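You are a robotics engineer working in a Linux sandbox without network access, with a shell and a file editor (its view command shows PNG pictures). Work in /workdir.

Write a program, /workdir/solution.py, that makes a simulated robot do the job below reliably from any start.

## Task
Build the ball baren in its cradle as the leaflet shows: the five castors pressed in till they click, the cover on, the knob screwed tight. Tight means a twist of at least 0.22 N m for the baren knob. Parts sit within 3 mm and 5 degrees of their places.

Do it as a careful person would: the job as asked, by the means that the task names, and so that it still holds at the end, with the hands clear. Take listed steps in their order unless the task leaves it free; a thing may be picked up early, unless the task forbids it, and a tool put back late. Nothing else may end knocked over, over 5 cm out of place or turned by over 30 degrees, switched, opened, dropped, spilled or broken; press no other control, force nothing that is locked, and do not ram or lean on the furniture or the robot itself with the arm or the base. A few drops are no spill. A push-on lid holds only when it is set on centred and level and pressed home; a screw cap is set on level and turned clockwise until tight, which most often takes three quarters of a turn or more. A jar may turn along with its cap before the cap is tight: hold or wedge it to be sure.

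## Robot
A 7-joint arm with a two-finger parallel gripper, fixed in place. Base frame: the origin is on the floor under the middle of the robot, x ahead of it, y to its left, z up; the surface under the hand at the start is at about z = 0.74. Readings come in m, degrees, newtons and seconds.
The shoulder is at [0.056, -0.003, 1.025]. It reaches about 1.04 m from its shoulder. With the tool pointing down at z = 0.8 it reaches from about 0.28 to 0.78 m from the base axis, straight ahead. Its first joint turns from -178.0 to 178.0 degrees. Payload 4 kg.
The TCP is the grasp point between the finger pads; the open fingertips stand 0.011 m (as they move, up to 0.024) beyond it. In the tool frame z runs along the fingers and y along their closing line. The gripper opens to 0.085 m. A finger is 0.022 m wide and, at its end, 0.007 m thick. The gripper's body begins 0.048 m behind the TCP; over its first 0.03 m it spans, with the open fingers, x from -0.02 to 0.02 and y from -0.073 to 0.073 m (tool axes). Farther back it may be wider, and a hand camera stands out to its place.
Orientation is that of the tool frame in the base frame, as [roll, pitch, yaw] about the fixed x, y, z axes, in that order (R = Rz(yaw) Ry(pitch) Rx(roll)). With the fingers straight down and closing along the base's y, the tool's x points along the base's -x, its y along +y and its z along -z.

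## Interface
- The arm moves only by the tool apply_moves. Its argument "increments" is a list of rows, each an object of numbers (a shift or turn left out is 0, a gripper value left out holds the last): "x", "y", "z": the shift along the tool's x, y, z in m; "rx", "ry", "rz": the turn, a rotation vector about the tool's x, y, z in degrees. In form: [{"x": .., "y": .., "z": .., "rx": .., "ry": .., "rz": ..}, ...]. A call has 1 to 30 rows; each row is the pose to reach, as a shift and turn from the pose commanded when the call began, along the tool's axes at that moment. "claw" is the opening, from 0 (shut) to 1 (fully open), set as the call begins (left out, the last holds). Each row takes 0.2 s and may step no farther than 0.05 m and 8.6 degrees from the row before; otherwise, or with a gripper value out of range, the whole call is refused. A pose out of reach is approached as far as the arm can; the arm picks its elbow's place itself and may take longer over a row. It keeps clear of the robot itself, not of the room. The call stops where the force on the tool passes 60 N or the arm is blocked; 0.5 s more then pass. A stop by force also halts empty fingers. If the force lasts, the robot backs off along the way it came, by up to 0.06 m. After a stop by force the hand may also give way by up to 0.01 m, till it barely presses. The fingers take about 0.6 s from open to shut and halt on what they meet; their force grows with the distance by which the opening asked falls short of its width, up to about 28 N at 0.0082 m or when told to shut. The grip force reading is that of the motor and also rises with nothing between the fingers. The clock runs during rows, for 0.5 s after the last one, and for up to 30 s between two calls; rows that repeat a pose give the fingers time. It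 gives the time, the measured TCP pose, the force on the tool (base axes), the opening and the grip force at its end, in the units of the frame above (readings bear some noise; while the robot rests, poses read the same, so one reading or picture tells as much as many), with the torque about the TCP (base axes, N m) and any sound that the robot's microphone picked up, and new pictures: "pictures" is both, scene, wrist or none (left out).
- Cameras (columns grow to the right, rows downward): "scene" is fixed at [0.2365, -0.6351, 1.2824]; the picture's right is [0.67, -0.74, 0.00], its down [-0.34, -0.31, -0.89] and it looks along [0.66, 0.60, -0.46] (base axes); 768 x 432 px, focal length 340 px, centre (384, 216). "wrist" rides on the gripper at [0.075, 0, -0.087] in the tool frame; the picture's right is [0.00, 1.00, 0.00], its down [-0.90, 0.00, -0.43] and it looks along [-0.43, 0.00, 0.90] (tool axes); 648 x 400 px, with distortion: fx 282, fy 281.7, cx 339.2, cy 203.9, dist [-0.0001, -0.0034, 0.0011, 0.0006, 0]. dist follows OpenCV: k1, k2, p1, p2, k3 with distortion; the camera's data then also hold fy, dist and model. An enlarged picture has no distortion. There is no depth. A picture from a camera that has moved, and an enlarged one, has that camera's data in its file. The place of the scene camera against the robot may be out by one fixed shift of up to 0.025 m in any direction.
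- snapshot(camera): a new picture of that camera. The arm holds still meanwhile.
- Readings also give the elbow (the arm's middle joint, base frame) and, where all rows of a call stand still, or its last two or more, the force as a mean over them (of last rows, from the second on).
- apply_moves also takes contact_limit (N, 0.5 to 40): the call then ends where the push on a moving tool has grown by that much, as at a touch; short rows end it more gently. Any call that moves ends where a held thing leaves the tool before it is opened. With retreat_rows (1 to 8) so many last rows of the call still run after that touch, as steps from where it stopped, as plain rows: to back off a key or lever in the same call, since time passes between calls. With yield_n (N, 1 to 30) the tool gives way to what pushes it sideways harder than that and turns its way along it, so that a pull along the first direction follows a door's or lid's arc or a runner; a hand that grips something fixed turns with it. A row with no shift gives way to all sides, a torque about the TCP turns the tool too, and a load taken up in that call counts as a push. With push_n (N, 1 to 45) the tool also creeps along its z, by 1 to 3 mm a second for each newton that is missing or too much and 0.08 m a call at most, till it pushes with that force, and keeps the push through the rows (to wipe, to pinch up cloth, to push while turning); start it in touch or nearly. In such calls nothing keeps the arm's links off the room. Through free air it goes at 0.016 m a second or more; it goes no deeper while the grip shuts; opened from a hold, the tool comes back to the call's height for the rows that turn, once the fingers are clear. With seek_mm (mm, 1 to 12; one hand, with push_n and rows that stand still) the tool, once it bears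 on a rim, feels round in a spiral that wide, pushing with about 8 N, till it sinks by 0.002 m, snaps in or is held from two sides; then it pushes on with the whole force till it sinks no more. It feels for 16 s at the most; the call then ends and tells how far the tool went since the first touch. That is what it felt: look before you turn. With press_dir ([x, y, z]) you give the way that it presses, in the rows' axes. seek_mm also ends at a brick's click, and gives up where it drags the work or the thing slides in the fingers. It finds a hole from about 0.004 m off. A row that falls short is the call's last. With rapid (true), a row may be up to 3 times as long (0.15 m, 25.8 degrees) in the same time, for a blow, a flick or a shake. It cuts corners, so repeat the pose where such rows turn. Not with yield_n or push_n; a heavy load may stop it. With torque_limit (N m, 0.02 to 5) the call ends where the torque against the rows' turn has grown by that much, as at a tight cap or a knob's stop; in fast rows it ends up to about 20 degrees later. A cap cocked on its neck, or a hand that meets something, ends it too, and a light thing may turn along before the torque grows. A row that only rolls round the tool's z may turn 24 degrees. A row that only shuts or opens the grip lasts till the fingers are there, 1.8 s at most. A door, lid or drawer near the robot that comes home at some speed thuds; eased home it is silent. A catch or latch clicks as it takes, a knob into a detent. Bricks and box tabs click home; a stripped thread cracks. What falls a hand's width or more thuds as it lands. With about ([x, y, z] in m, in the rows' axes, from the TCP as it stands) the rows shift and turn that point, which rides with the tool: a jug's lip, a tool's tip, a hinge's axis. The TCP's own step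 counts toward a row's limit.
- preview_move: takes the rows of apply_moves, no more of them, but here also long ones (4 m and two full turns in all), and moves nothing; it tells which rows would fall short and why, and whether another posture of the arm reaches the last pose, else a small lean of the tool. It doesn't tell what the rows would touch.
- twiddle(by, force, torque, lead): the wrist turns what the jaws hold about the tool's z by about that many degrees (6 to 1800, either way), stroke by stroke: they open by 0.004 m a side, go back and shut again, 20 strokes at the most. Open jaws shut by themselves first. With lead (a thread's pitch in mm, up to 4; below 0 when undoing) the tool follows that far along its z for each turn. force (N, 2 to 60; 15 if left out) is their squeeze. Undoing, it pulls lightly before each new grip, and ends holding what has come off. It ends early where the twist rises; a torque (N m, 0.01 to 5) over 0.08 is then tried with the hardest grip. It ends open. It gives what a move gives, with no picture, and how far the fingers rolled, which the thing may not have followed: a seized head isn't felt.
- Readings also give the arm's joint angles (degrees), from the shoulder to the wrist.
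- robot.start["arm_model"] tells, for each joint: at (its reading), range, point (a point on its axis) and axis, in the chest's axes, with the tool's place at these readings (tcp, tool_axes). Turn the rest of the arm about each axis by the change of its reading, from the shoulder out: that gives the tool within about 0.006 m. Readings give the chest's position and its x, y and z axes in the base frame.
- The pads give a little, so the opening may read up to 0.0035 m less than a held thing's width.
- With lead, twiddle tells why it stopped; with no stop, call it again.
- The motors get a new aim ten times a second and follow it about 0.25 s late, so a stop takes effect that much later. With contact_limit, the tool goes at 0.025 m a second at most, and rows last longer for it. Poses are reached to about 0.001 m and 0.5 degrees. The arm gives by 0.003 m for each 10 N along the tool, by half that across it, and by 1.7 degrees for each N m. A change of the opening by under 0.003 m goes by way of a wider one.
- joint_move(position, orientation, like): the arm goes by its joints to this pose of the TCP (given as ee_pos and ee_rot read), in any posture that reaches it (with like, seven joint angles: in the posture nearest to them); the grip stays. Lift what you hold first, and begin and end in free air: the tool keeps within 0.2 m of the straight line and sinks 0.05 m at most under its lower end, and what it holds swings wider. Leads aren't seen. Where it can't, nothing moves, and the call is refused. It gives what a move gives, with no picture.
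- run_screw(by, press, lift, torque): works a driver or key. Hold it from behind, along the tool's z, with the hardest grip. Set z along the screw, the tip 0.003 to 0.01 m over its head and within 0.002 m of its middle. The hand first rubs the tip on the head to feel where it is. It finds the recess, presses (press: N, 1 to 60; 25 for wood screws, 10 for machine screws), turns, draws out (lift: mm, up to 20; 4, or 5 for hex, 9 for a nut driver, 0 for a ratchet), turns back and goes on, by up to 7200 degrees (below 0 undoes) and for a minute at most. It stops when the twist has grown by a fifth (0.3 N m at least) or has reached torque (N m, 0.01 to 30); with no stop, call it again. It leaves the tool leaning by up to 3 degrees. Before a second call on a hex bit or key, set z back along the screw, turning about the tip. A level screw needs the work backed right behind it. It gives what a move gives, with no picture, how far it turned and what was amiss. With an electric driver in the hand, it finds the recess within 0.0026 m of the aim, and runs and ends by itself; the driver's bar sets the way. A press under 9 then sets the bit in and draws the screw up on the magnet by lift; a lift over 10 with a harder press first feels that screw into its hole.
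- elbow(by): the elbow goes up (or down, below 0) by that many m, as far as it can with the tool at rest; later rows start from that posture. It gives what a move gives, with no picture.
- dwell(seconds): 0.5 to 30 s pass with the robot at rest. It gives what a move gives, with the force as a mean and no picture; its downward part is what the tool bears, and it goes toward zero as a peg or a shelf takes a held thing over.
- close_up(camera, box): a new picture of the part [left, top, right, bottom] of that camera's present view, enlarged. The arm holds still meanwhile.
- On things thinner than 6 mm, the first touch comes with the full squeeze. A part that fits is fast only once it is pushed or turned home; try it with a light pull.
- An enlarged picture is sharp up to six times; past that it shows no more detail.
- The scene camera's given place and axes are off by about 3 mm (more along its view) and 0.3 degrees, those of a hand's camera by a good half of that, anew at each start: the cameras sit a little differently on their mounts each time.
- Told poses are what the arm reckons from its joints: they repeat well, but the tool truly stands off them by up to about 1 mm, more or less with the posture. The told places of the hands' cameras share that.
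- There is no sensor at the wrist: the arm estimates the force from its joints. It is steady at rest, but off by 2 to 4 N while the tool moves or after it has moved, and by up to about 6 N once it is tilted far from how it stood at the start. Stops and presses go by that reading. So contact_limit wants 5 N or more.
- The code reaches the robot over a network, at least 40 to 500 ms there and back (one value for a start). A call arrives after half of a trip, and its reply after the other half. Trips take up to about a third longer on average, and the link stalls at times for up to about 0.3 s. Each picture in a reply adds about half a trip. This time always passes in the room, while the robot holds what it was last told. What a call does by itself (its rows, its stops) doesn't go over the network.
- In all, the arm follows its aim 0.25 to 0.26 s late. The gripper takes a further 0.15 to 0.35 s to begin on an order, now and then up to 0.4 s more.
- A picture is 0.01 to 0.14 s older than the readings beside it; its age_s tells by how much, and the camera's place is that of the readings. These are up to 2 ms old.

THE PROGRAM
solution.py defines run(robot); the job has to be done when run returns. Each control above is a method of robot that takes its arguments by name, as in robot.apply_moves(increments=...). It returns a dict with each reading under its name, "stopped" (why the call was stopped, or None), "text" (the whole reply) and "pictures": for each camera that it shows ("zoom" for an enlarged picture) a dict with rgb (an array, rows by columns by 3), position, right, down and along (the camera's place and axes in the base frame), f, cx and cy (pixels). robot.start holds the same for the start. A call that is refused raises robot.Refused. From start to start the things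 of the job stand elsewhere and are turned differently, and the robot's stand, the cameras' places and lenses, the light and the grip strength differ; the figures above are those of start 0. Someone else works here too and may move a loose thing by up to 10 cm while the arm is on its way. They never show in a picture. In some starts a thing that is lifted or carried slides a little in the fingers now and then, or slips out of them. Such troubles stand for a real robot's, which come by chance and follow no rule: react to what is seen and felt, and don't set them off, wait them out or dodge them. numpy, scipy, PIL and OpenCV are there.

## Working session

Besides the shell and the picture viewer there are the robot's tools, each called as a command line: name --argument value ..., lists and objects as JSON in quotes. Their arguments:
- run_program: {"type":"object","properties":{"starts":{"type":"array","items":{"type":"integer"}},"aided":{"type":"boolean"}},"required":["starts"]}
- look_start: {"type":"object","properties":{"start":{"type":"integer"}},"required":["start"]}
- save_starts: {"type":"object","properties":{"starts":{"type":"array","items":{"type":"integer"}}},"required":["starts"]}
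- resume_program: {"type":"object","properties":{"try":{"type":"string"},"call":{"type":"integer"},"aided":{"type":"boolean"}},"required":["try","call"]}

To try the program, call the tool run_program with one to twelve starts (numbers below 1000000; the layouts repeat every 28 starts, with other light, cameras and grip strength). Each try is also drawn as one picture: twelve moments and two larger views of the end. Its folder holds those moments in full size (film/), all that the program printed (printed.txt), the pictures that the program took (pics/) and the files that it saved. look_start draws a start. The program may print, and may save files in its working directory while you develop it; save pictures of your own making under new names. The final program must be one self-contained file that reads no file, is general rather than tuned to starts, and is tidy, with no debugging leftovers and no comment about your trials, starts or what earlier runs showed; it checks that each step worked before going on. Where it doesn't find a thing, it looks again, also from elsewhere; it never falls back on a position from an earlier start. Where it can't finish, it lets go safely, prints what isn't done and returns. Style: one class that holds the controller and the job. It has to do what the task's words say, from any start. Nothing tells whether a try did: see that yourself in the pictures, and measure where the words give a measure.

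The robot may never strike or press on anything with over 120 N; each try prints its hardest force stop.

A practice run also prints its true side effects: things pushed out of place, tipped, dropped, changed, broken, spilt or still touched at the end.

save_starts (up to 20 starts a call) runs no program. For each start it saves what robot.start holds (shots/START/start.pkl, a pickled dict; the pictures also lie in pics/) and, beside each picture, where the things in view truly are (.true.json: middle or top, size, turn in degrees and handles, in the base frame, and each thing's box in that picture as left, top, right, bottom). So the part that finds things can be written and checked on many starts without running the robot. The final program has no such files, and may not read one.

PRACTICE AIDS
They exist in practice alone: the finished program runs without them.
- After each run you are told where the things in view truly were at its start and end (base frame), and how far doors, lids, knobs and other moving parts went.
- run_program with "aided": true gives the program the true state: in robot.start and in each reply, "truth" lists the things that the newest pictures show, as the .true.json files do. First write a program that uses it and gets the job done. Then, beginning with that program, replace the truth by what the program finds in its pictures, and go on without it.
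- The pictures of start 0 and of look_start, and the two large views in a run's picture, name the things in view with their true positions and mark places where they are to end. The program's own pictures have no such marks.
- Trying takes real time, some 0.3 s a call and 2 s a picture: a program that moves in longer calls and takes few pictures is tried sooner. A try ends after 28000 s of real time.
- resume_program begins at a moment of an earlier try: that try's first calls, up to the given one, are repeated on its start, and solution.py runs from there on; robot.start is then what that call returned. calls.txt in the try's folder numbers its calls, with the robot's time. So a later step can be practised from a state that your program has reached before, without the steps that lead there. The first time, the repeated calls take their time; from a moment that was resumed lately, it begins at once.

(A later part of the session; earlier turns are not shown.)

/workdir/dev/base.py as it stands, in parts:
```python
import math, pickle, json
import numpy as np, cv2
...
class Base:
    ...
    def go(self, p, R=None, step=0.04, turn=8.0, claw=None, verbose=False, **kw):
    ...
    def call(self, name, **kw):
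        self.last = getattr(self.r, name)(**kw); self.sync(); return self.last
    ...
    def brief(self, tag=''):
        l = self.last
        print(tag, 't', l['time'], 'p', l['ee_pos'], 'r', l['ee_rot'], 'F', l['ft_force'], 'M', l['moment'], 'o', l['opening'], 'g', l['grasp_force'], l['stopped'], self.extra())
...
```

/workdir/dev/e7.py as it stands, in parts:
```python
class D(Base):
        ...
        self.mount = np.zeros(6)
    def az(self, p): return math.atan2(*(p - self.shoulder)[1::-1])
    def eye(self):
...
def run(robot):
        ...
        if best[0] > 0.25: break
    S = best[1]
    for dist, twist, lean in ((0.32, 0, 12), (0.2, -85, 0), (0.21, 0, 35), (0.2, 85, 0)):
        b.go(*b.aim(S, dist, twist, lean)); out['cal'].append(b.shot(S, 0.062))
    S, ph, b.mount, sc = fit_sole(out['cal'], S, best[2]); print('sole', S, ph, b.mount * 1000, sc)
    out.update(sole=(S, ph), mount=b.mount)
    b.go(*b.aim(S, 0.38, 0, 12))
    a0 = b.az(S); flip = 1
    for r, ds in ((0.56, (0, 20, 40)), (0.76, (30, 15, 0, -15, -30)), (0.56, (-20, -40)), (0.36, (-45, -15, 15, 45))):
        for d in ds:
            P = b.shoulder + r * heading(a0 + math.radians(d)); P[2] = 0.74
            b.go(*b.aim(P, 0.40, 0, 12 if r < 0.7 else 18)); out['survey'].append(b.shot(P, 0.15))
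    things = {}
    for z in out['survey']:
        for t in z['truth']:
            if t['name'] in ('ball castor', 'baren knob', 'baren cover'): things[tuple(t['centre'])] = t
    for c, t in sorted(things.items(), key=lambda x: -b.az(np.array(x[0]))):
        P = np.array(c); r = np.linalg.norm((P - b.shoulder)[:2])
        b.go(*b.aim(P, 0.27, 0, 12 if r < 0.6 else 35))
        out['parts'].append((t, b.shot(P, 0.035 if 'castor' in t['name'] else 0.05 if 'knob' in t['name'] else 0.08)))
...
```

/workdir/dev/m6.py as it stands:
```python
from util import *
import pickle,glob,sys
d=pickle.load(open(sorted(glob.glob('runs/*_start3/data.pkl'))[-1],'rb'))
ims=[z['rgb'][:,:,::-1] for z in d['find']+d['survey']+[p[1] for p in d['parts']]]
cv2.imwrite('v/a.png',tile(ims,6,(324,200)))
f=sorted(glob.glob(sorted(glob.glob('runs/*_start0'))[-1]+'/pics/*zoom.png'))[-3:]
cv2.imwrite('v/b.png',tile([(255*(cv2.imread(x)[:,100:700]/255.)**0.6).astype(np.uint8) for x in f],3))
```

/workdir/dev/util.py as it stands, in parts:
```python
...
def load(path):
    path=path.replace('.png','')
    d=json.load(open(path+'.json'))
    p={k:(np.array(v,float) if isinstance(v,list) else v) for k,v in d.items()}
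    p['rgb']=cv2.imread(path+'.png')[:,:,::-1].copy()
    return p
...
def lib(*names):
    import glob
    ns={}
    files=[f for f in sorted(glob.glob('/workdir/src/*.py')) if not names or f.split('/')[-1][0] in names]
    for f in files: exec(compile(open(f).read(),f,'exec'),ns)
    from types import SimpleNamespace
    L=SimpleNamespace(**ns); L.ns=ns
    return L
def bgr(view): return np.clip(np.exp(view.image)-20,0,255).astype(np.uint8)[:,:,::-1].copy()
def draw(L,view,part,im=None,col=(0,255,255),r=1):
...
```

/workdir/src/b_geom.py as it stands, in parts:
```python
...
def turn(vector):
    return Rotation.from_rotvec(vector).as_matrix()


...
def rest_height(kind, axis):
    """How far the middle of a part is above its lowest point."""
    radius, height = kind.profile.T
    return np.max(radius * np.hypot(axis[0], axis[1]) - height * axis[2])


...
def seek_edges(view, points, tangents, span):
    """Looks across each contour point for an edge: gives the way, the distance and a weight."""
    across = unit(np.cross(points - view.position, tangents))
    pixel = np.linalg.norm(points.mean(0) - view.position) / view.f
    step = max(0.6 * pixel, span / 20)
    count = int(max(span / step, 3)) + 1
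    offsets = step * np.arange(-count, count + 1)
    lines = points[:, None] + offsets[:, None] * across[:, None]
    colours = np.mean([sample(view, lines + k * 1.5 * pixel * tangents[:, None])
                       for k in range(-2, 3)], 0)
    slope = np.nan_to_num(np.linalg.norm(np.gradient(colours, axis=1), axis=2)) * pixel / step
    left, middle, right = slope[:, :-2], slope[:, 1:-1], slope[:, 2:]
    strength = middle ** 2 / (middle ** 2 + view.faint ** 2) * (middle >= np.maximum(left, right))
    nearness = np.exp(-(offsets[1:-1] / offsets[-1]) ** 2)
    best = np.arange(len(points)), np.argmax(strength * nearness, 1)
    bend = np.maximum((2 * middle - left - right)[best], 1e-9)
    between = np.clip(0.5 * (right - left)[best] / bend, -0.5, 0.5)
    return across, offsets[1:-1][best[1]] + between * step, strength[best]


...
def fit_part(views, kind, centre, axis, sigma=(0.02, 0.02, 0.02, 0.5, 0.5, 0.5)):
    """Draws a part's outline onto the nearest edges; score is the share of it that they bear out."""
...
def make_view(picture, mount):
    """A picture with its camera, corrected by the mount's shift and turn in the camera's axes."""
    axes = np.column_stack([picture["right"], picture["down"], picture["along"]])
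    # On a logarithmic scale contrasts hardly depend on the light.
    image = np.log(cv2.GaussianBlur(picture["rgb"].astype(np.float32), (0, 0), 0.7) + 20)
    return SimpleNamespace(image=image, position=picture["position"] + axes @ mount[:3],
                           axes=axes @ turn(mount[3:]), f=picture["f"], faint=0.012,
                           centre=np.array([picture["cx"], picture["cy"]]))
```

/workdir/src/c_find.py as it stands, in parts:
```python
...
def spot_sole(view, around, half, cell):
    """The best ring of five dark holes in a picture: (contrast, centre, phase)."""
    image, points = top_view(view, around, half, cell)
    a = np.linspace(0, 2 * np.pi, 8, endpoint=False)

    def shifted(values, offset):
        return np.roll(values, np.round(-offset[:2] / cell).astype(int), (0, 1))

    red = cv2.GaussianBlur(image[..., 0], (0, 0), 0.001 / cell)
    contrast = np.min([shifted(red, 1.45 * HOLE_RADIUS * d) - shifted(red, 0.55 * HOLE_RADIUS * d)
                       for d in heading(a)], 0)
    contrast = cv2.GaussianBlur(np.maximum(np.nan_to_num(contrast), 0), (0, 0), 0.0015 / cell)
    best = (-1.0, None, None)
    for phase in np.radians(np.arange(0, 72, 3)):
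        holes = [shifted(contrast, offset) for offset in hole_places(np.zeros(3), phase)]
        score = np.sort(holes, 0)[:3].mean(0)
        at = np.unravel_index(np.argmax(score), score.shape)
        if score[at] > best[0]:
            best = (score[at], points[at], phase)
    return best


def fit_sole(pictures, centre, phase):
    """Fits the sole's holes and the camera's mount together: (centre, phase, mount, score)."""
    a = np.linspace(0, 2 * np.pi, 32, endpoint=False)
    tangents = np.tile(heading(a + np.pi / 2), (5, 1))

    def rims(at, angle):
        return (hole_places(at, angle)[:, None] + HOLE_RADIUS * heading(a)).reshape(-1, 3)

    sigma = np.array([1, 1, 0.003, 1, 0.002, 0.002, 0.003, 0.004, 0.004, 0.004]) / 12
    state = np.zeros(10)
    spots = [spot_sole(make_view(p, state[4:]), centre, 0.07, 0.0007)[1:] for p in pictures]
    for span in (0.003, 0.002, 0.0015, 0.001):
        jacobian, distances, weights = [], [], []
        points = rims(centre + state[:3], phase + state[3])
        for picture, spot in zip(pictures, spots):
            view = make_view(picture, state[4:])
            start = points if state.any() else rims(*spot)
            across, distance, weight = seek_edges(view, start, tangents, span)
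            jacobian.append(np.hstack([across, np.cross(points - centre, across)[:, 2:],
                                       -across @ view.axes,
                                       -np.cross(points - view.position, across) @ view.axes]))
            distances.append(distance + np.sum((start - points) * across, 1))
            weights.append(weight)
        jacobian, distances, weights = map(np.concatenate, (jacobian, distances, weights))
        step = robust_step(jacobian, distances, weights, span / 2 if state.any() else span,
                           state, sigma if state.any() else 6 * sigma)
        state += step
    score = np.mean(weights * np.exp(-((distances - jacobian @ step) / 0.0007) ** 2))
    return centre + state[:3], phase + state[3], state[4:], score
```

View /workdir/v/a.png

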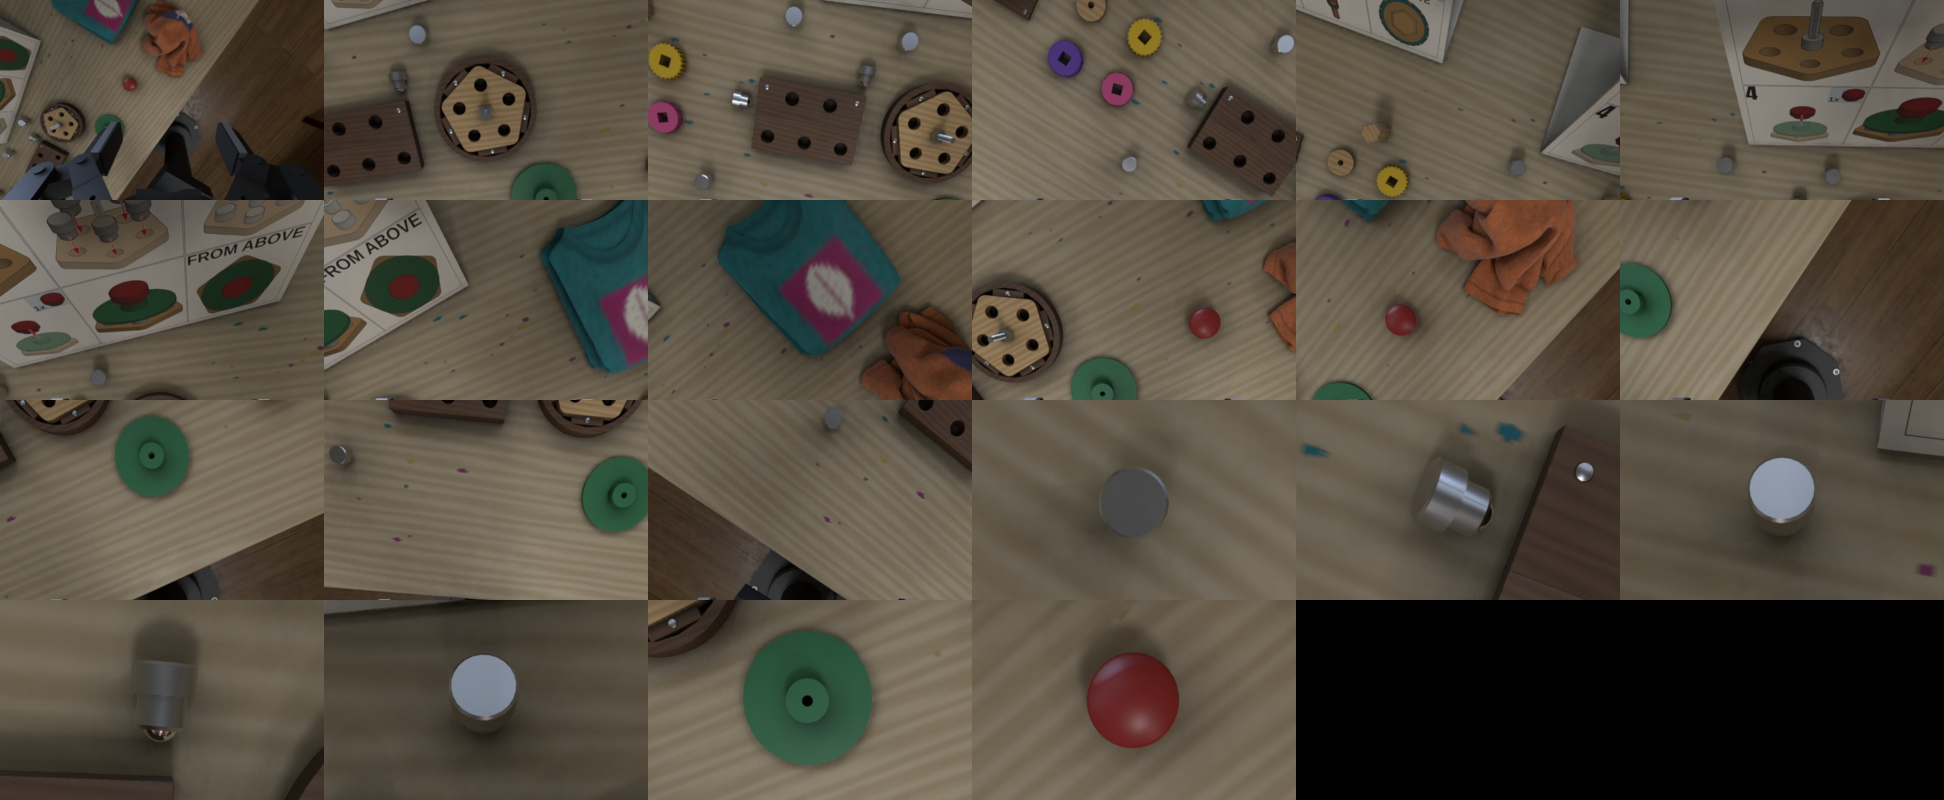

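View /workdir/v/b.png

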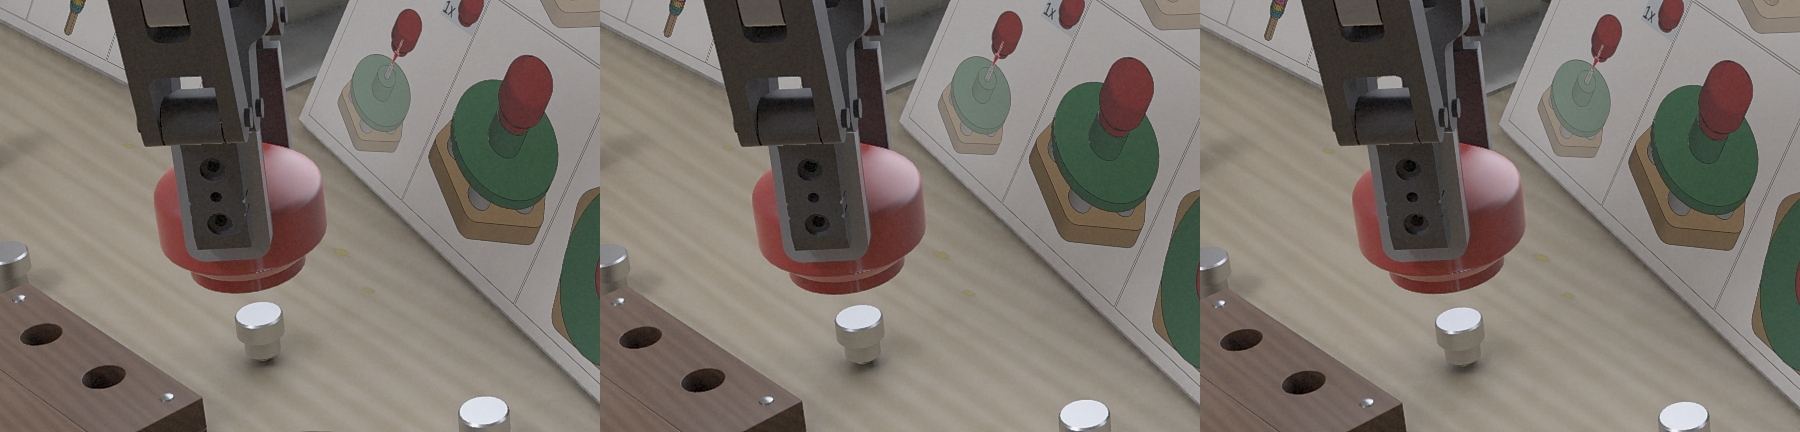

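```bash
cd /workdir && python3 - <<'EOF'
s=open('src/b_geom.py').read()
s=s.replace('''corrected by the mount's shift and turn in the camera's axes."""''','''corrected by mount: shift and turn in its own axes, lens scale."""''')
s=s.replace('''axes=axes @ turn(mount[3:]), f=picture["f"], faint=0.012,''','''axes=axes @ turn(mount[3:6]), f=picture["f"] * (1 + mount[6]), faint=0.012,''')
open('src/b_geom.py','w').write(s)
s=open('src/c_find.py').read()
s=s.replace("def fit_sole(pictures, centre, phase):","def fit_sole(pictures, centre, phase, fs=0.02, div=12):")
s=s.replace("0.004, 0.004, 0.004]) / 12","0.004, 0.004, 0.004, fs]) / div").replace("np.zeros(10)","np.zeros(11)")
s=s.replace("""            jacobian.append(np.hstack([across, np.cross(points - centre, across)[:, 2:],
                                       -across @ view.axes,
                                       -np.cross(points - view.position, across) @ view.axes]))
""","""            ray, way = (points - view.position) @ view.axes, across @ view.axes
            jacobian.append(np.hstack([across, np.cross(points - centre, across)[:, 2:], -way,
                                       np.cross(way, ray), -way[:, 2:] * ray[:, 2:]]))
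""")
open('src/c_find.py','w').write(s)
EOF
cat > dev/m5.py <<'EOF'
from util import *
import pickle,time,glob
L=lib('a','b','c'); np.set_printoptions(precision=2,suppress=True,linewidth=200)
for f in sorted(glob.glob('runs/010*/data.pkl')):
    d=pickle.load(open(f,'rb'))
    for fs,div in ((1e-6,12),(0.02,12),(0.02,4)):
        r=L.fit_sole(d['cal'],np.r_[d['sole'][0][:2],0.766],d['sole'][1],fs,div); print(f,r[0]*1000,round(r[1],4),r[2]*1000,round(r[3],3))
        for t,z in d['parts']:
            if t['tilt'] or 'knob' in t['name']: continue
            k=L.CASTOR if 'castor' in t['name'] else L.COVER
            c=np.r_[t['centre'][:2],0.74+L.rest_height(k,L.UP)]
            v=L.make_view(z,r[2]); p=L.fit_part([v],k,c,L.UP);p=L.fit_part([v],k,p.centre,p.axis)
            print('    ',(p.centre-c)*1000,round(p.score,2),end='')
        print()
EOF
python3 dev/m5.py
```

```text
runs/010_start0/data.pkl [ 595.64 -100.97  765.15] -0.0021 [ 0.7   0.8  -0.17 -0.37  0.51  0.12 -0.  ] 0.799
     [-0.15 -0.77 -1.53] 0.87     [ 0.64 -0.53 -1.36] 0.87     [ 0.01 -0.66 -1.39] 0.9     [-0.27 -1.39 -2.57] 0.95     [ 0.01 -1.23 -2.45] 0.96     [-0.19 -1.51 -2.6 ] 0.96
runs/010_start0/data.pkl [ 595.64 -100.97  765.2 ] -0.0021 [ 0.71  0.83 -0.05 -0.44  0.51  0.12 -1.56] 0.804
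     [-0.24 -0.8  -1.27] 0.87     [ 0.54 -0.55 -1.08] 0.87     [-0.09 -0.65 -1.15] 0.9     [-0.24 -1.4  -2.3 ] 0.95     [ 0.03 -1.24 -2.15] 0.97     [-0.29 -1.47 -2.32] 0.96
runs/010_start0/data.pkl [ 595.64 -100.97  765.15] -0.0021 [ 0.93  1.21 -0.15  0.34 -0.04 -0.05 -3.03] 0.827
     [-0.46 -0.95 -0.79] 0.87     [ 0.29 -0.63 -0.61] 0.87     [-0.35 -0.68 -0.66] 0.9     [-0.31 -1.46 -1.75] 0.95     [-0.04 -1.3  -1.63] 0.97     [-0.54 -1.39 -1.81] 0.96
runs/010_start26/data.pkl [597.35 314.72 765.6 ] 0.7855 [-0.73  1.46  0.06 -1.59 -0.71 -0.17  0.  ] 0.956
     [-0.11  0.66 -2.08] 0.95     [-0.27  0.4  -1.12] 0.9     [-0.37  0.59 -1.14] 0.93     [ 0.02  0.78 -1.01] 0.94     [-0.69  0.25 -1.96] 0.96     [ 0.29 -0.13 -1.21] 0.97
runs/010_start26/data.pkl [597.35 314.72 765.57] 0.7855 [-0.73  1.45 -0.06 -1.53 -0.71 -0.17  1.07] 0.954
     [-0.16  0.52 -2.37] 0.94     [-0.24  0.44 -1.25] 0.9     [-0.34  0.62 -1.27] 0.93     [ 0.06  0.81 -1.14] 0.94     [-0.68  0.25 -2.08] 0.97     [ 0.34 -0.12 -1.36] 0.97
runs/010_start26/data.pkl [597.26 314.7  765.73] 0.7856 [-0.72  1.47 -0.62 -2.35 -0.89 -0.22  1.  ] 0.97
     [-0.21  0.59 -1.68] 0.95     [-0.47  0.22 -0.79] 0.9     [-0.59  0.43 -0.8 ] 0.93     [-0.22  0.65 -0.68] 0.94     [-0.8   0.24 -1.53] 0.95     [ 0.02 -0.15 -0.89] 0.97
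runs/010_start3/data.pkl [ 594.36 -100.1   765.36] -0.0051 [ 0.43  0.03 -1.09  0.17  0.34  0.08 -0.  ] 0.759
     [-0.47 -0.15 -3.31] 0.9     [-0.24  0.33 -2.  ] 0.78     [ 0.14 -0.19 -2.11] 0.89     [-0.62  0.03 -3.55] 0.98
runs/010_start3/data.pkl [ 594.37 -100.13  765.59] -0.0054 [ 0.47  0.22 -0.82 -0.17  0.36  0.09 -7.19] 0.826
     [-0.37 -0.15 -1.82] 0.9     [-0.73  0.19 -0.57] 0.78     [-0.36 -0.21 -0.7 ] 0.89     [-0.56 -0.04 -1.9 ] 0.98
runs/010_start3/data.pkl [ 594.23 -100.19  766.07] -0.005 [ 0.62  0.46 -2.38 -0.99  0.24  0.01 -7.78] 0.882
     [-0.24 -0.16  0.01] 0.89     [-1.43 -0.06  1.01] 0.78     [-1.08 -0.28  0.88] 0.89     [-0.65 -0.12 -0.21] 0.98
```

```bash
cd /workdir && python3 - <<'EOF'
s=open('src/b_geom.py').read()
s=s.replace('''    # On a logarithmic scale contrasts hardly depend on the light.
    image = np.log(cv2.GaussianBlur(picture["rgb"].astype(np.float32), (0, 0), 0.7) + 20)
''','''    # Contrasts are taken as ratios; the offset keeps the grain of dark places from counting.
    image = cv2.GaussianBlur(picture["rgb"].astype(np.float32), (0, 0), 0.7) + 20
''')
s=s.replace('''    slope = np.nan_to_num(np.linalg.norm(np.gradient(colours''','''    colours /= colours.mean(1, keepdims=True)
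    slope = np.nan_to_num(np.linalg.norm(np.gradient(colours''')
open('src/b_geom.py','w').write(s)
s=open('src/c_find.py').read()
s=s.replace("red = cv2.GaussianBlur(image[..., 0], (0, 0), 0.001 / cell)","red = cv2.GaussianBlur(np.log(image[..., 0]), (0, 0), 0.001 / cell)")
s=s.replace("fs=0.02, div=12","fs=0.007, div=4")
open('src/c_find.py','w').write(s)
s=open('dev/util.py').read()
s=s.replace("np.exp(view.image)-20","view.image-20")
open('dev/util.py','w').write(s)
s=open('dev/e7.py').read()
s=s.replace("""    def az(self, p)""","""    def go(self, *a, **k):
        super().go(*a, **k)
        if abs(self.last['joint angles'][2]) > 35 and abs(self.last['joint angles'][6]) < 60:
            print('before', self.last['joint angles'], self.last['time']); self.call('elbow', by=0.2); self.brief('elbow'); print('after', self.last['joint angles'])
    def az(self, p)""")
s=s.replace("((0.56, (0, 20, 40)), (0.76, (30, 15, 0, -15, -30)), (0.56, (-20, -40)), (0.36, (-45, -15, 15, 45)))","((0.58, (0, 18, 36)), (0.76, (28, 14, 0, -14, -28)), (0.58, (-18, -36)), (0.40, (-42, -14, 14, 42)))")
s=s.replace("12 if r < 0.7 else 18","0 if r < 0.5 else 10 if r < 0.7 else 18")
open('dev/e7.py','w').write(s)
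EOF
sed -i 's/((1e-6,12),(0.02,12),(0.02,4))/((0.007,4),)/' dev/m5.py; python3 dev/m5.py
cat src/a_head.py src/b_geom.py src/c_find.py dev/base.py dev/e7.py | sed 's/^import math, pickle, json/import math, pickle, json, builtins\nLOG=open("log.txt","w",buffering=1)\ndef print(*a): builtins.print(*a,file=LOG)/' > solution.py
```

```text
runs/010_start0/data.pkl [ 595.65 -101.02  764.92] -0.0024 [ 0.81  1.24 -0.11  1.12  0.28  0.05 -0.82] 0.884
     [-0.07 -0.78 -1.68] 0.88     [ 0.71 -0.57 -1.51] 0.89     [ 0.05 -0.72 -1.51] 0.91     [-0.35 -1.45 -2.41] 0.95     [-0.03 -1.29 -2.24] 0.97     [-0.34 -1.44 -2.09] 0.96
runs/010_start26/data.pkl [597.27 314.71 765.64] 0.7856 [-0.75  1.42 -0.3  -2.4  -0.79 -0.2   0.49] 0.978
     [-0.3   0.41 -1.87] 0.95     [-0.35  0.37 -1.25] 0.9     [-0.48  0.54 -1.17] 0.93     [-0.08  0.75 -1.07] 0.94     [-0.8   0.21 -1.69] 0.96     [ 0.05 -0.12 -0.94] 0.98
runs/010_start3/data.pkl [ 594.22 -100.2   765.97] -0.0051 [ 0.56  0.49 -3.11 -0.42  0.43  0.03 -2.41] 0.982
     [-0.46 -0.32 -0.71] 0.91     [-0.99  0.05 -0.14] 0.79     [-0.71 -0.29 -0.09] 0.89     [-0.68 -0.12 -0.46] 0.98
```

run_program --starts '[0,3,10,12,8,17,25,14]' --aided true

```text
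start 0: the program crashed; ended at 9 s after 4 calls; force stops 0; side effects: none; picture: runs/011_start0/film.png
truly, at the start (base frame, m): baren cover middle [0.617, -0.32, 0.751], turned 99.0 degrees; ball castor middle [0.689, 0.045, 0.754], turned -115.0 degrees; ball castor middle [0.637, 0.197, 0.754], turned 177.0 degrees; ball castor middle [0.408, -0.079, 0.754], turned 120.0 degrees; ball castor middle [0.709, -0.101, 0.754], turned -26.0 degrees; ball castor middle [0.457, -0.096, 0.754], turned -134.0 degrees; baren knob middle [0.515, -0.207, 0.756], turned 154.0 degrees; orange t-shirt middle [0.425, -0.556, 0.772], its own corners (two of the hem, then the upper outer ends) [[0.457, -0.577, 0.741], [0.457, -0.558, 0.743], [0.409, -0.465, 0.741], [0.489, -0.617, 0.746]], the middle of its top edge [0.314, -0.59, 0.744], 21% lying open
truly, at the end (base frame, m): baren cover middle [0.617, -0.32, 0.751], turned 99.0 degrees; ball castor middle [0.689, 0.045, 0.754], turned -115.0 degrees; ball castor middle [0.637, 0.197, 0.754], turned 177.0 degrees; ball castor middle [0.408, -0.079, 0.754], turned 120.0 degrees; ball castor middle [0.709, -0.101, 0.754], turned -26.0 degrees; ball castor middle [0.457, -0.096, 0.754], turned -134.0 degrees; baren knob middle [0.515, -0.207, 0.756], turned 154.0 degrees; orange t-shirt middle [0.425, -0.556, 0.772], its own corners (two of the hem, then the upper outer ends) [[0.457, -0.577, 0.741], [0.457, -0.558, 0.743], [0.409, -0.465, 0.741], [0.489, -0.617, 0.746]], the middle of its top edge [0.314, -0.59, 0.744], 21% lying open
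Traceback (most recent call last):
  File "solution.py", line 371, in run
    best = spot_sole(make_view(z, b.mount), P, 0.45, 0.002); print('spot', best)
                     ~~~~~~~~~^^^^^^^^^^^^
  File "solution.py", line 201, in make_view
    axes=axes @ turn(mount[3:6]), f=picture["f"] * (1 + mount[6]), faint=0.012,
                                                        ~~~~~^^^
IndexError: index 6 is out of bounds for axis 0 with size 6

start 3: the program crashed; ended at 10 s after 4 calls; force stops 0; side effects: none; picture: runs/011_start3/film.png
truly, at the start (base frame, m): baren cover middle [0.445, -0.17, 0.751], turned -20.0 degrees; ball castor middle [0.463, 0.236, 0.754], turned -15.0 degrees; ball castor middle [0.716, 0.132, 0.754], turned -64.0 degrees; ball castor middle [0.595, 0.193, 0.751], turned 7.0 degrees; ball castor middle [0.712, -0.028, 0.754], turned -103.0 degrees; ball castor middle [0.659, 0.018, 0.752], turned -93.0 degrees; baren knob middle [0.461, -0.359, 0.756], turned 90.0 degrees; orange t-shirt middle [0.425, -0.556, 0.772], its own corners (two of the hem, then the upper outer ends) [[0.457, -0.577, 0.741], [0.457, -0.558, 0.743], [0.409, -0.465, 0.741], [0.489, -0.617, 0.746]], the middle of its top edge [0.314, -0.59, 0.744], 21% lying open
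truly, at the end (base frame, m): baren cover middle [0.445, -0.17, 0.751], turned -20.0 degrees; ball castor middle [0.463, 0.236, 0.754], turned -15.0 degrees; ball castor middle [0.716, 0.132, 0.754], turned -64.0 degrees; ball castor middle [0.595, 0.193, 0.751], turned 7.0 degrees; ball castor middle [0.712, -0.028, 0.754], turned -103.0 degrees; ball castor middle [0.659, 0.018, 0.752], turned -93.0 degrees; baren knob middle [0.461, -0.359, 0.756], turned 90.0 degrees; orange t-shirt middle [0.425, -0.556, 0.772], its own corners (two of the hem, then the upper outer ends) [[0.457, -0.577, 0.741], [0.457, -0.558, 0.743], [0.409, -0.465, 0.741], [0.489, -0.617, 0.746]], the middle of its top edge [0.314, -0.59, 0.744], 21% lying open
Traceback (most recent call last):
  File "solution.py", line 371, in run
    best = spot_sole(make_view(z, b.mount), P, 0.45, 0.002); print('spot', best)
                     ~~~~~~~~~^^^^^^^^^^^^
  File "solution.py", line 201, in make_view
    axes=axes @ turn(mount[3:6]), f=picture["f"] * (1 + mount[6]), faint=0.012,
                                                        ~~~~~^^^
IndexError: index 6 is out of bounds for axis 0 with size 6

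start 10: the program crashed; ended at 11 s after 4 calls; force stops 0; side effects: none; picture: runs/011_start10/film.png
truly, at the start (base frame, m): baren cover middle [0.583, -0.344, 0.751], turned 77.0 degrees; ball castor middle [0.63, -0.059, 0.754], turned -162.0 degrees; ball castor middle [0.445, -0.023, 0.754], turned 159.0 degrees; ball castor middle [0.625, 0.139, 0.752], turned -8.0 degrees; ball castor middle [0.649, 0.149, 0.754], turned 127.0 degrees; ball castor middle [0.492, -0.137, 0.752], turned -96.0 degrees; baren knob middle [0.393, -0.221, 0.756], turned 34.0 degrees; baren sole middle [0.6, -0.15, 0.784], turned -90.0 degrees; baren leaflet middle [0.821, -0.035, 0.873], turned -85.0 degrees
truly, at the end (base frame, m): baren cover middle [0.583, -0.344, 0.751], turned 77.0 degrees; ball castor middle [0.63, -0.059, 0.754], turned -162.0 degrees; ball castor middle [0.445, -0.023, 0.754], turned 159.0 degrees; ball castor middle [0.625, 0.139, 0.752], turned -8.0 degrees; ball castor middle [0.649, 0.149, 0.754], turned 127.0 degrees; ball castor middle [0.492, -0.137, 0.752], turned -96.0 degrees; baren knob middle [0.393, -0.221, 0.756], turned 34.0 degrees; baren sole middle [0.6, -0.15, 0.784], turned -90.0 degrees; baren leaflet middle [0.821, -0.035, 0.873], turned -85.0 degrees
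Traceback (most recent call last):
  File "solution.py", line 371, in run
    best = spot_sole(make_view(z, b.mount), P, 0.45, 0.002); print('spot', best)
                     ~~~~~~~~~^^^^^^^^^^^^
  File "solution.py", line 201, in make_view
    axes=axes @ turn(mount[3:6]), f=picture["f"] * (1 + mount[6]), faint=0.012,
                                                        ~~~~~^^^
IndexError: index 6 is out of bounds for axis 0 with size 6

start 12: the program crashed; ended at 10 s after 4 calls; force stops 0; side effects: none; picture: runs/011_start12/film.png
truly, at the start (base frame, m): baren cover middle [0.711, 0.266, 0.751], turned -54.0 degrees; ball castor middle [0.509, 0.589, 0.754], turned -46.0 degrees; ball castor middle [0.276, 0.416, 0.754], turned 108.0 degrees; ball castor middle [0.432, 0.315, 0.754], turned -16.0 degrees; ball castor middle [0.528, 0.508, 0.752], turned 49.0 degrees; ball castor middle [0.231, 0.484, 0.754], turned -43.0 degrees; baren knob middle [0.526, 0.201, 0.756], turned -113.0 degrees; diamond pattern ring middle [0.244, 0.675, 0.748], turned -31.0 degrees; striped ring middle [0.184, 0.735, 0.748], turned -51.0 degrees; ribbed ring middle [0.301, 0.732, 0.748], turned -57.0 degrees; end disc middle [0.24, 0.792, 0.745], turned -45.0 degrees; roller arbor middle [0.149, 0.856, 0.847], turned -45.0 degrees
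truly, at the end (base frame, m): baren cover middle [0.711, 0.266, 0.751], turned -54.0 degrees; ball castor middle [0.509, 0.589, 0.754], turned -46.0 degrees; ball castor middle [0.276, 0.416, 0.754], turned 108.0 degrees; ball castor middle [0.432, 0.315, 0.754], turned -16.0 degrees; ball castor middle [0.528, 0.508, 0.752], turned 49.0 degrees; ball castor middle [0.231, 0.484, 0.754], turned -43.0 degrees; baren knob middle [0.526, 0.201, 0.756], turned -113.0 degrees; diamond pattern ring middle [0.244, 0.675, 0.748], turned -31.0 degrees; striped ring middle [0.184, 0.735, 0.748], turned -51.0 degrees
Traceback (most recent call last):
  File "solution.py", line 371, in run
    best = spot_sole(make_view(z, b.mount), P, 0.45, 0.002); print('spot', best)
                     ~~~~~~~~~^^^^^^^^^^^^
  File "solution.py", line 201, in make_view
    axes=axes @ turn(mount[3:6]), f=picture["f"] * (1 + mount[6]), faint=0.012,
                                                        ~~~~~^^^
IndexError: index 6 is out of bounds for axis 0 with size 6

start 8: the program crashed; ended at 11 s after 4 calls; force stops 0; side effects: none; picture: runs/011_start8/film.png
truly, at the start (base frame, m): baren cover middle [0.49, -0.3, 0.751], turned -151.0 degrees; ball castor middle [0.777, -0.092, 0.754], turned 146.0 degrees; ball castor middle [0.44, 0.202, 0.754], turned -73.0 degrees; ball castor middle [0.593, -0.052, 0.754], turned -80.0 degrees; ball castor middle [0.728, -0.057, 0.754], turned 83.0 degrees; ball castor middle [0.473, -0.005, 0.754], turned 172.0 degrees; baren knob middle [0.773, -0.18, 0.756], turned 106.0 degrees; baren sole middle [0.6, -0.15, 0.784], turned -90.0 degrees; orange t-shirt middle [0.425, -0.606, 0.772], its own corners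 (two of the hem, then the upper outer ends) [[0.457, -0.627, 0.741], [0.457, -0.608, 0.743], [0.409, -0.515, 0.741], [0.489, -0.667, 0.746]], the middle of its top edge [0.314, -0.64, 0.744], 21% lying open
truly, at the end (base frame, m): baren cover middle [0.49, -0.3, 0.751], turned -151.0 degrees; ball castor middle [0.777, -0.092, 0.754], turned 146.0 degrees; ball castor middle [0.44, 0.202, 0.754], turned -73.0 degrees; ball castor middle [0.593, -0.052, 0.754], turned -80.0 degrees; ball castor middle [0.728, -0.057, 0.754], turned 83.0 degrees; ball castor middle [0.473, -0.005, 0.754], turned 172.0 degrees; baren knob middle [0.773, -0.18, 0.756], turned 106.0 degrees; baren sole middle [0.6, -0.15, 0.784], turned -90.0 degrees
Traceback (most recent call last):
  File "solution.py", line 371, in run
    best = spot_sole(make_view(z, b.mount), P, 0.45, 0.002); print('spot', best)
                     ~~~~~~~~~^^^^^^^^^^^^
  File "solution.py", line 201, in make_view
    axes=axes @ turn(mount[3:6]), f=picture["f"] * (1 + mount[6]), faint=0.012,
                                                        ~~~~~^^^
IndexError: index 6 is out of bounds for axis 0 with size 6

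start 17: the program crashed; ended at 11 s after 4 calls; force stops 0; side effects: none; picture: runs/011_start17/film.png
truly, at the start (base frame, m): baren cover middle [0.574, 0.259, 0.751], turned -49.0 degrees; ball castor middle [0.573, 0.493, 0.754], turned 77.0 degrees; ball castor middle [0.289, 0.299, 0.754], turned 143.0 degrees; ball castor middle [0.351, 0.69, 0.754], turned 169.0 degrees; ball castor middle [0.406, 0.462, 0.751], turned -68.0 degrees; ball castor middle [0.239, 0.515, 0.754], turned -20.0 degrees; baren knob middle [0.402, 0.314, 0.756], turned -30.0 degrees; baren sole middle [0.495, 0.424, 0.784], turned -45.0 degrees
truly, at the end (base frame, m): baren cover middle [0.574, 0.259, 0.751], turned -49.0 degrees; ball castor middle [0.573, 0.493, 0.754], turned 77.0 degrees; ball castor middle [0.289, 0.299, 0.754], turned 143.0 degrees; ball castor middle [0.351, 0.69, 0.754], turned 169.0 degrees; ball castor middle [0.406, 0.462, 0.751], turned -68.0 degrees; ball castor middle [0.239, 0.515, 0.754], turned -20.0 degrees; baren knob middle [0.402, 0.314, 0.756], turned -30.0 degrees; baren sole middle [0.495, 0.424, 0.784], turned -45.0 degrees
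Traceback (most recent call last):
  File "solution.py", line 371, in run
    best = spot_sole(make_view(z, b.mount), P, 0.45, 0.002); print('spot', best)
                     ~~~~~~~~~^^^^^^^^^^^^
  File "solution.py", line 201, in make_view
    axes=axes @ turn(mount[3:6]), f=picture["f"] * (1 + mount[6]), faint=0.012,
                                                        ~~~~~^^^
IndexError: index 6 is out of bounds for axis 0 with size 6

start 25: the program crashed; ended at 12 s after 4 calls; force stops 0; side effects: none; picture: runs/011_start25/film.png
truly, at the start (base frame, m): baren cover middle [0.395, 0.251, 0.751], turned 39.0 degrees; ball castor middle [0.308, 0.653, 0.752], turned -136.0 degrees; ball castor middle [0.307, 0.339, 0.754], turned 95.0 degrees; ball castor middle [0.511, 0.584, 0.754], turned -89.0 degrees; ball castor middle [0.288, 0.417, 0.754], turned -72.0 degrees; ball castor middle [0.352, 0.428, 0.754], turned 105.0 degrees; baren knob middle [0.546, 0.283, 0.756], turned 128.0 degrees; orange t-shirt middle [0.694, -0.022, 0.772], its own corners (two of the hem, then the upper outer ends) [[0.732, -0.015, 0.741], [0.718, -0.001, 0.743], [0.619, 0.031, 0.741], [0.783, -0.02, 0.746]], the middle of its top edge [0.639, -0.125, 0.744], 21% lying open
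truly, at the end (base frame, m): baren cover middle [0.395, 0.251, 0.751], turned 39.0 degrees; ball castor middle [0.308, 0.653, 0.752], turned -136.0 degrees; ball castor middle [0.307, 0.339, 0.754], turned 95.0 degrees; ball castor middle [0.511, 0.584, 0.754], turned -89.0 degrees; ball castor middle [0.288, 0.417, 0.754], turned -72.0 degrees; ball castor middle [0.352, 0.428, 0.754], turned 105.0 degrees; baren knob middle [0.546, 0.283, 0.756], turned 128.0 degrees; orange t-shirt middle [0.694, -0.022, 0.772], its own corners (two of the hem, then the upper outer ends) [[0.732, -0.015, 0.741], [0.718, -0.001, 0.743], [0.619, 0.031, 0.741], [0.783, -0.02, 0.746]], the middle of its top edge [0.639, -0.125, 0.744], 21% lying open
Traceback (most recent call last):
  File "solution.py", line 371, in run
    best = spot_sole(make_view(z, b.mount), P, 0.45, 0.002); print('spot', best)
                     ~~~~~~~~~^^^^^^^^^^^^
  File "solution.py", line 201, in make_view
    axes=axes @ turn(mount[3:6]), f=picture["f"] * (1 + mount[6]), faint=0.012,
                                                        ~~~~~^^^
IndexError: index 6 is out of bounds for axis 0 with size 6

start 14: the program crashed; ended at 11 s after 4 calls; force stops 0; side effects: none; picture: runs/011_start14/film.png
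truly, at the start (base frame, m): baren cover middle [0.576, -0.377, 0.751], turned -5.0 degrees; ball castor middle [0.441, -0.148, 0.754], turned 57.0 degrees; ball castor middle [0.371, -0.089, 0.754], turned -139.0 degrees; ball castor middle [0.588, 0.146, 0.752], turned -4.0 degrees; ball castor middle [0.635, 0.189, 0.754], turned -137.0 degrees; ball castor middle [0.447, 0.103, 0.754], turned -85.0 degrees; baren knob middle [0.381, -0.368, 0.756], turned -73.0 degrees; baren sole middle [0.6, -0.15, 0.784], turned -90.0 degrees; orange t-shirt middle [0.425, -0.606, 0.772], its own corners (two of the hem, then the upper outer ends) [[0.457, -0.627, 0.741], [0.457, -0.608, 0.743], [0.409, -0.515, 0.741], [0.489, -0.667, 0.746]], the middle of its top edge [0.314, -0.64, 0.744], 21% lying open
truly, at the end (base frame, m): baren cover middle [0.576, -0.377, 0.751], turned -5.0 degrees; ball castor middle [0.441, -0.148, 0.754], turned 57.0 degrees; ball castor middle [0.371, -0.089, 0.754], turned -139.0 degrees; ball castor middle [0.588, 0.146, 0.752], turned -4.0 degrees; ball castor middle [0.635, 0.189, 0.754], turned -137.0 degrees; ball castor middle [0.447, 0.103, 0.754], turned -85.0 degrees; baren knob middle [0.381, -0.368, 0.756], turned -73.0 degrees; baren sole middle [0.6, -0.15, 0.784], turned -90.0 degrees; orange t-shirt middle [0.425, -0.606, 0.772], its own corners (two of the hem, then the upper outer ends) [[0.457, -0.627, 0.741], [0.457, -0.608, 0.743], [0.409, -0.515, 0.741], [0.489, -0.667, 0.746]], the middle of its top edge [0.314, -0.64, 0.744], 21% lying open
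Traceback (most recent call last):
  File "solution.py", line 371, in run
    best = spot_sole(make_view(z, b.mount), P, 0.45, 0.002); print('spot', best)
                     ~~~~~~~~~^^^^^^^^^^^^
  File "solution.py", line 201, in make_view
    axes=axes @ turn(mount[3:6]), f=picture["f"] * (1 + mount[6]), faint=0.012,
                                                        ~~~~~^^^
IndexError: index 6 is out of bounds for axis 0 with size 6
```

```bash
cd /workdir; cat runs/011_start0/log.txt | cut -c1-250; grep -h sole runs/011*/log.txt; grep -c before runs/011*/log.txt; grep -l reach runs/011*/log.txt; python3 dev/m6.py
```

```text
 t 8.4 p [0.3481, -0.3843, 1.0999] r [179.9, -11.3, -53.2] F [-0.2, -0.5, 1.5] M [0.01, 0.14, 0.24] o 0.0852 g 0.0 None 
[-51.9, 14.6, 1.8, 80.6, -0.5, 73.5, 0.5]
runs/011_start0/log.txt:0
runs/011_start10/log.txt:0
runs/011_start12/log.txt:0
runs/011_start14/log.txt:0
runs/011_start17/log.txt:0
runs/011_start25/log.txt:0
runs/011_start3/log.txt:0
runs/011_start8/log.txt:0
```

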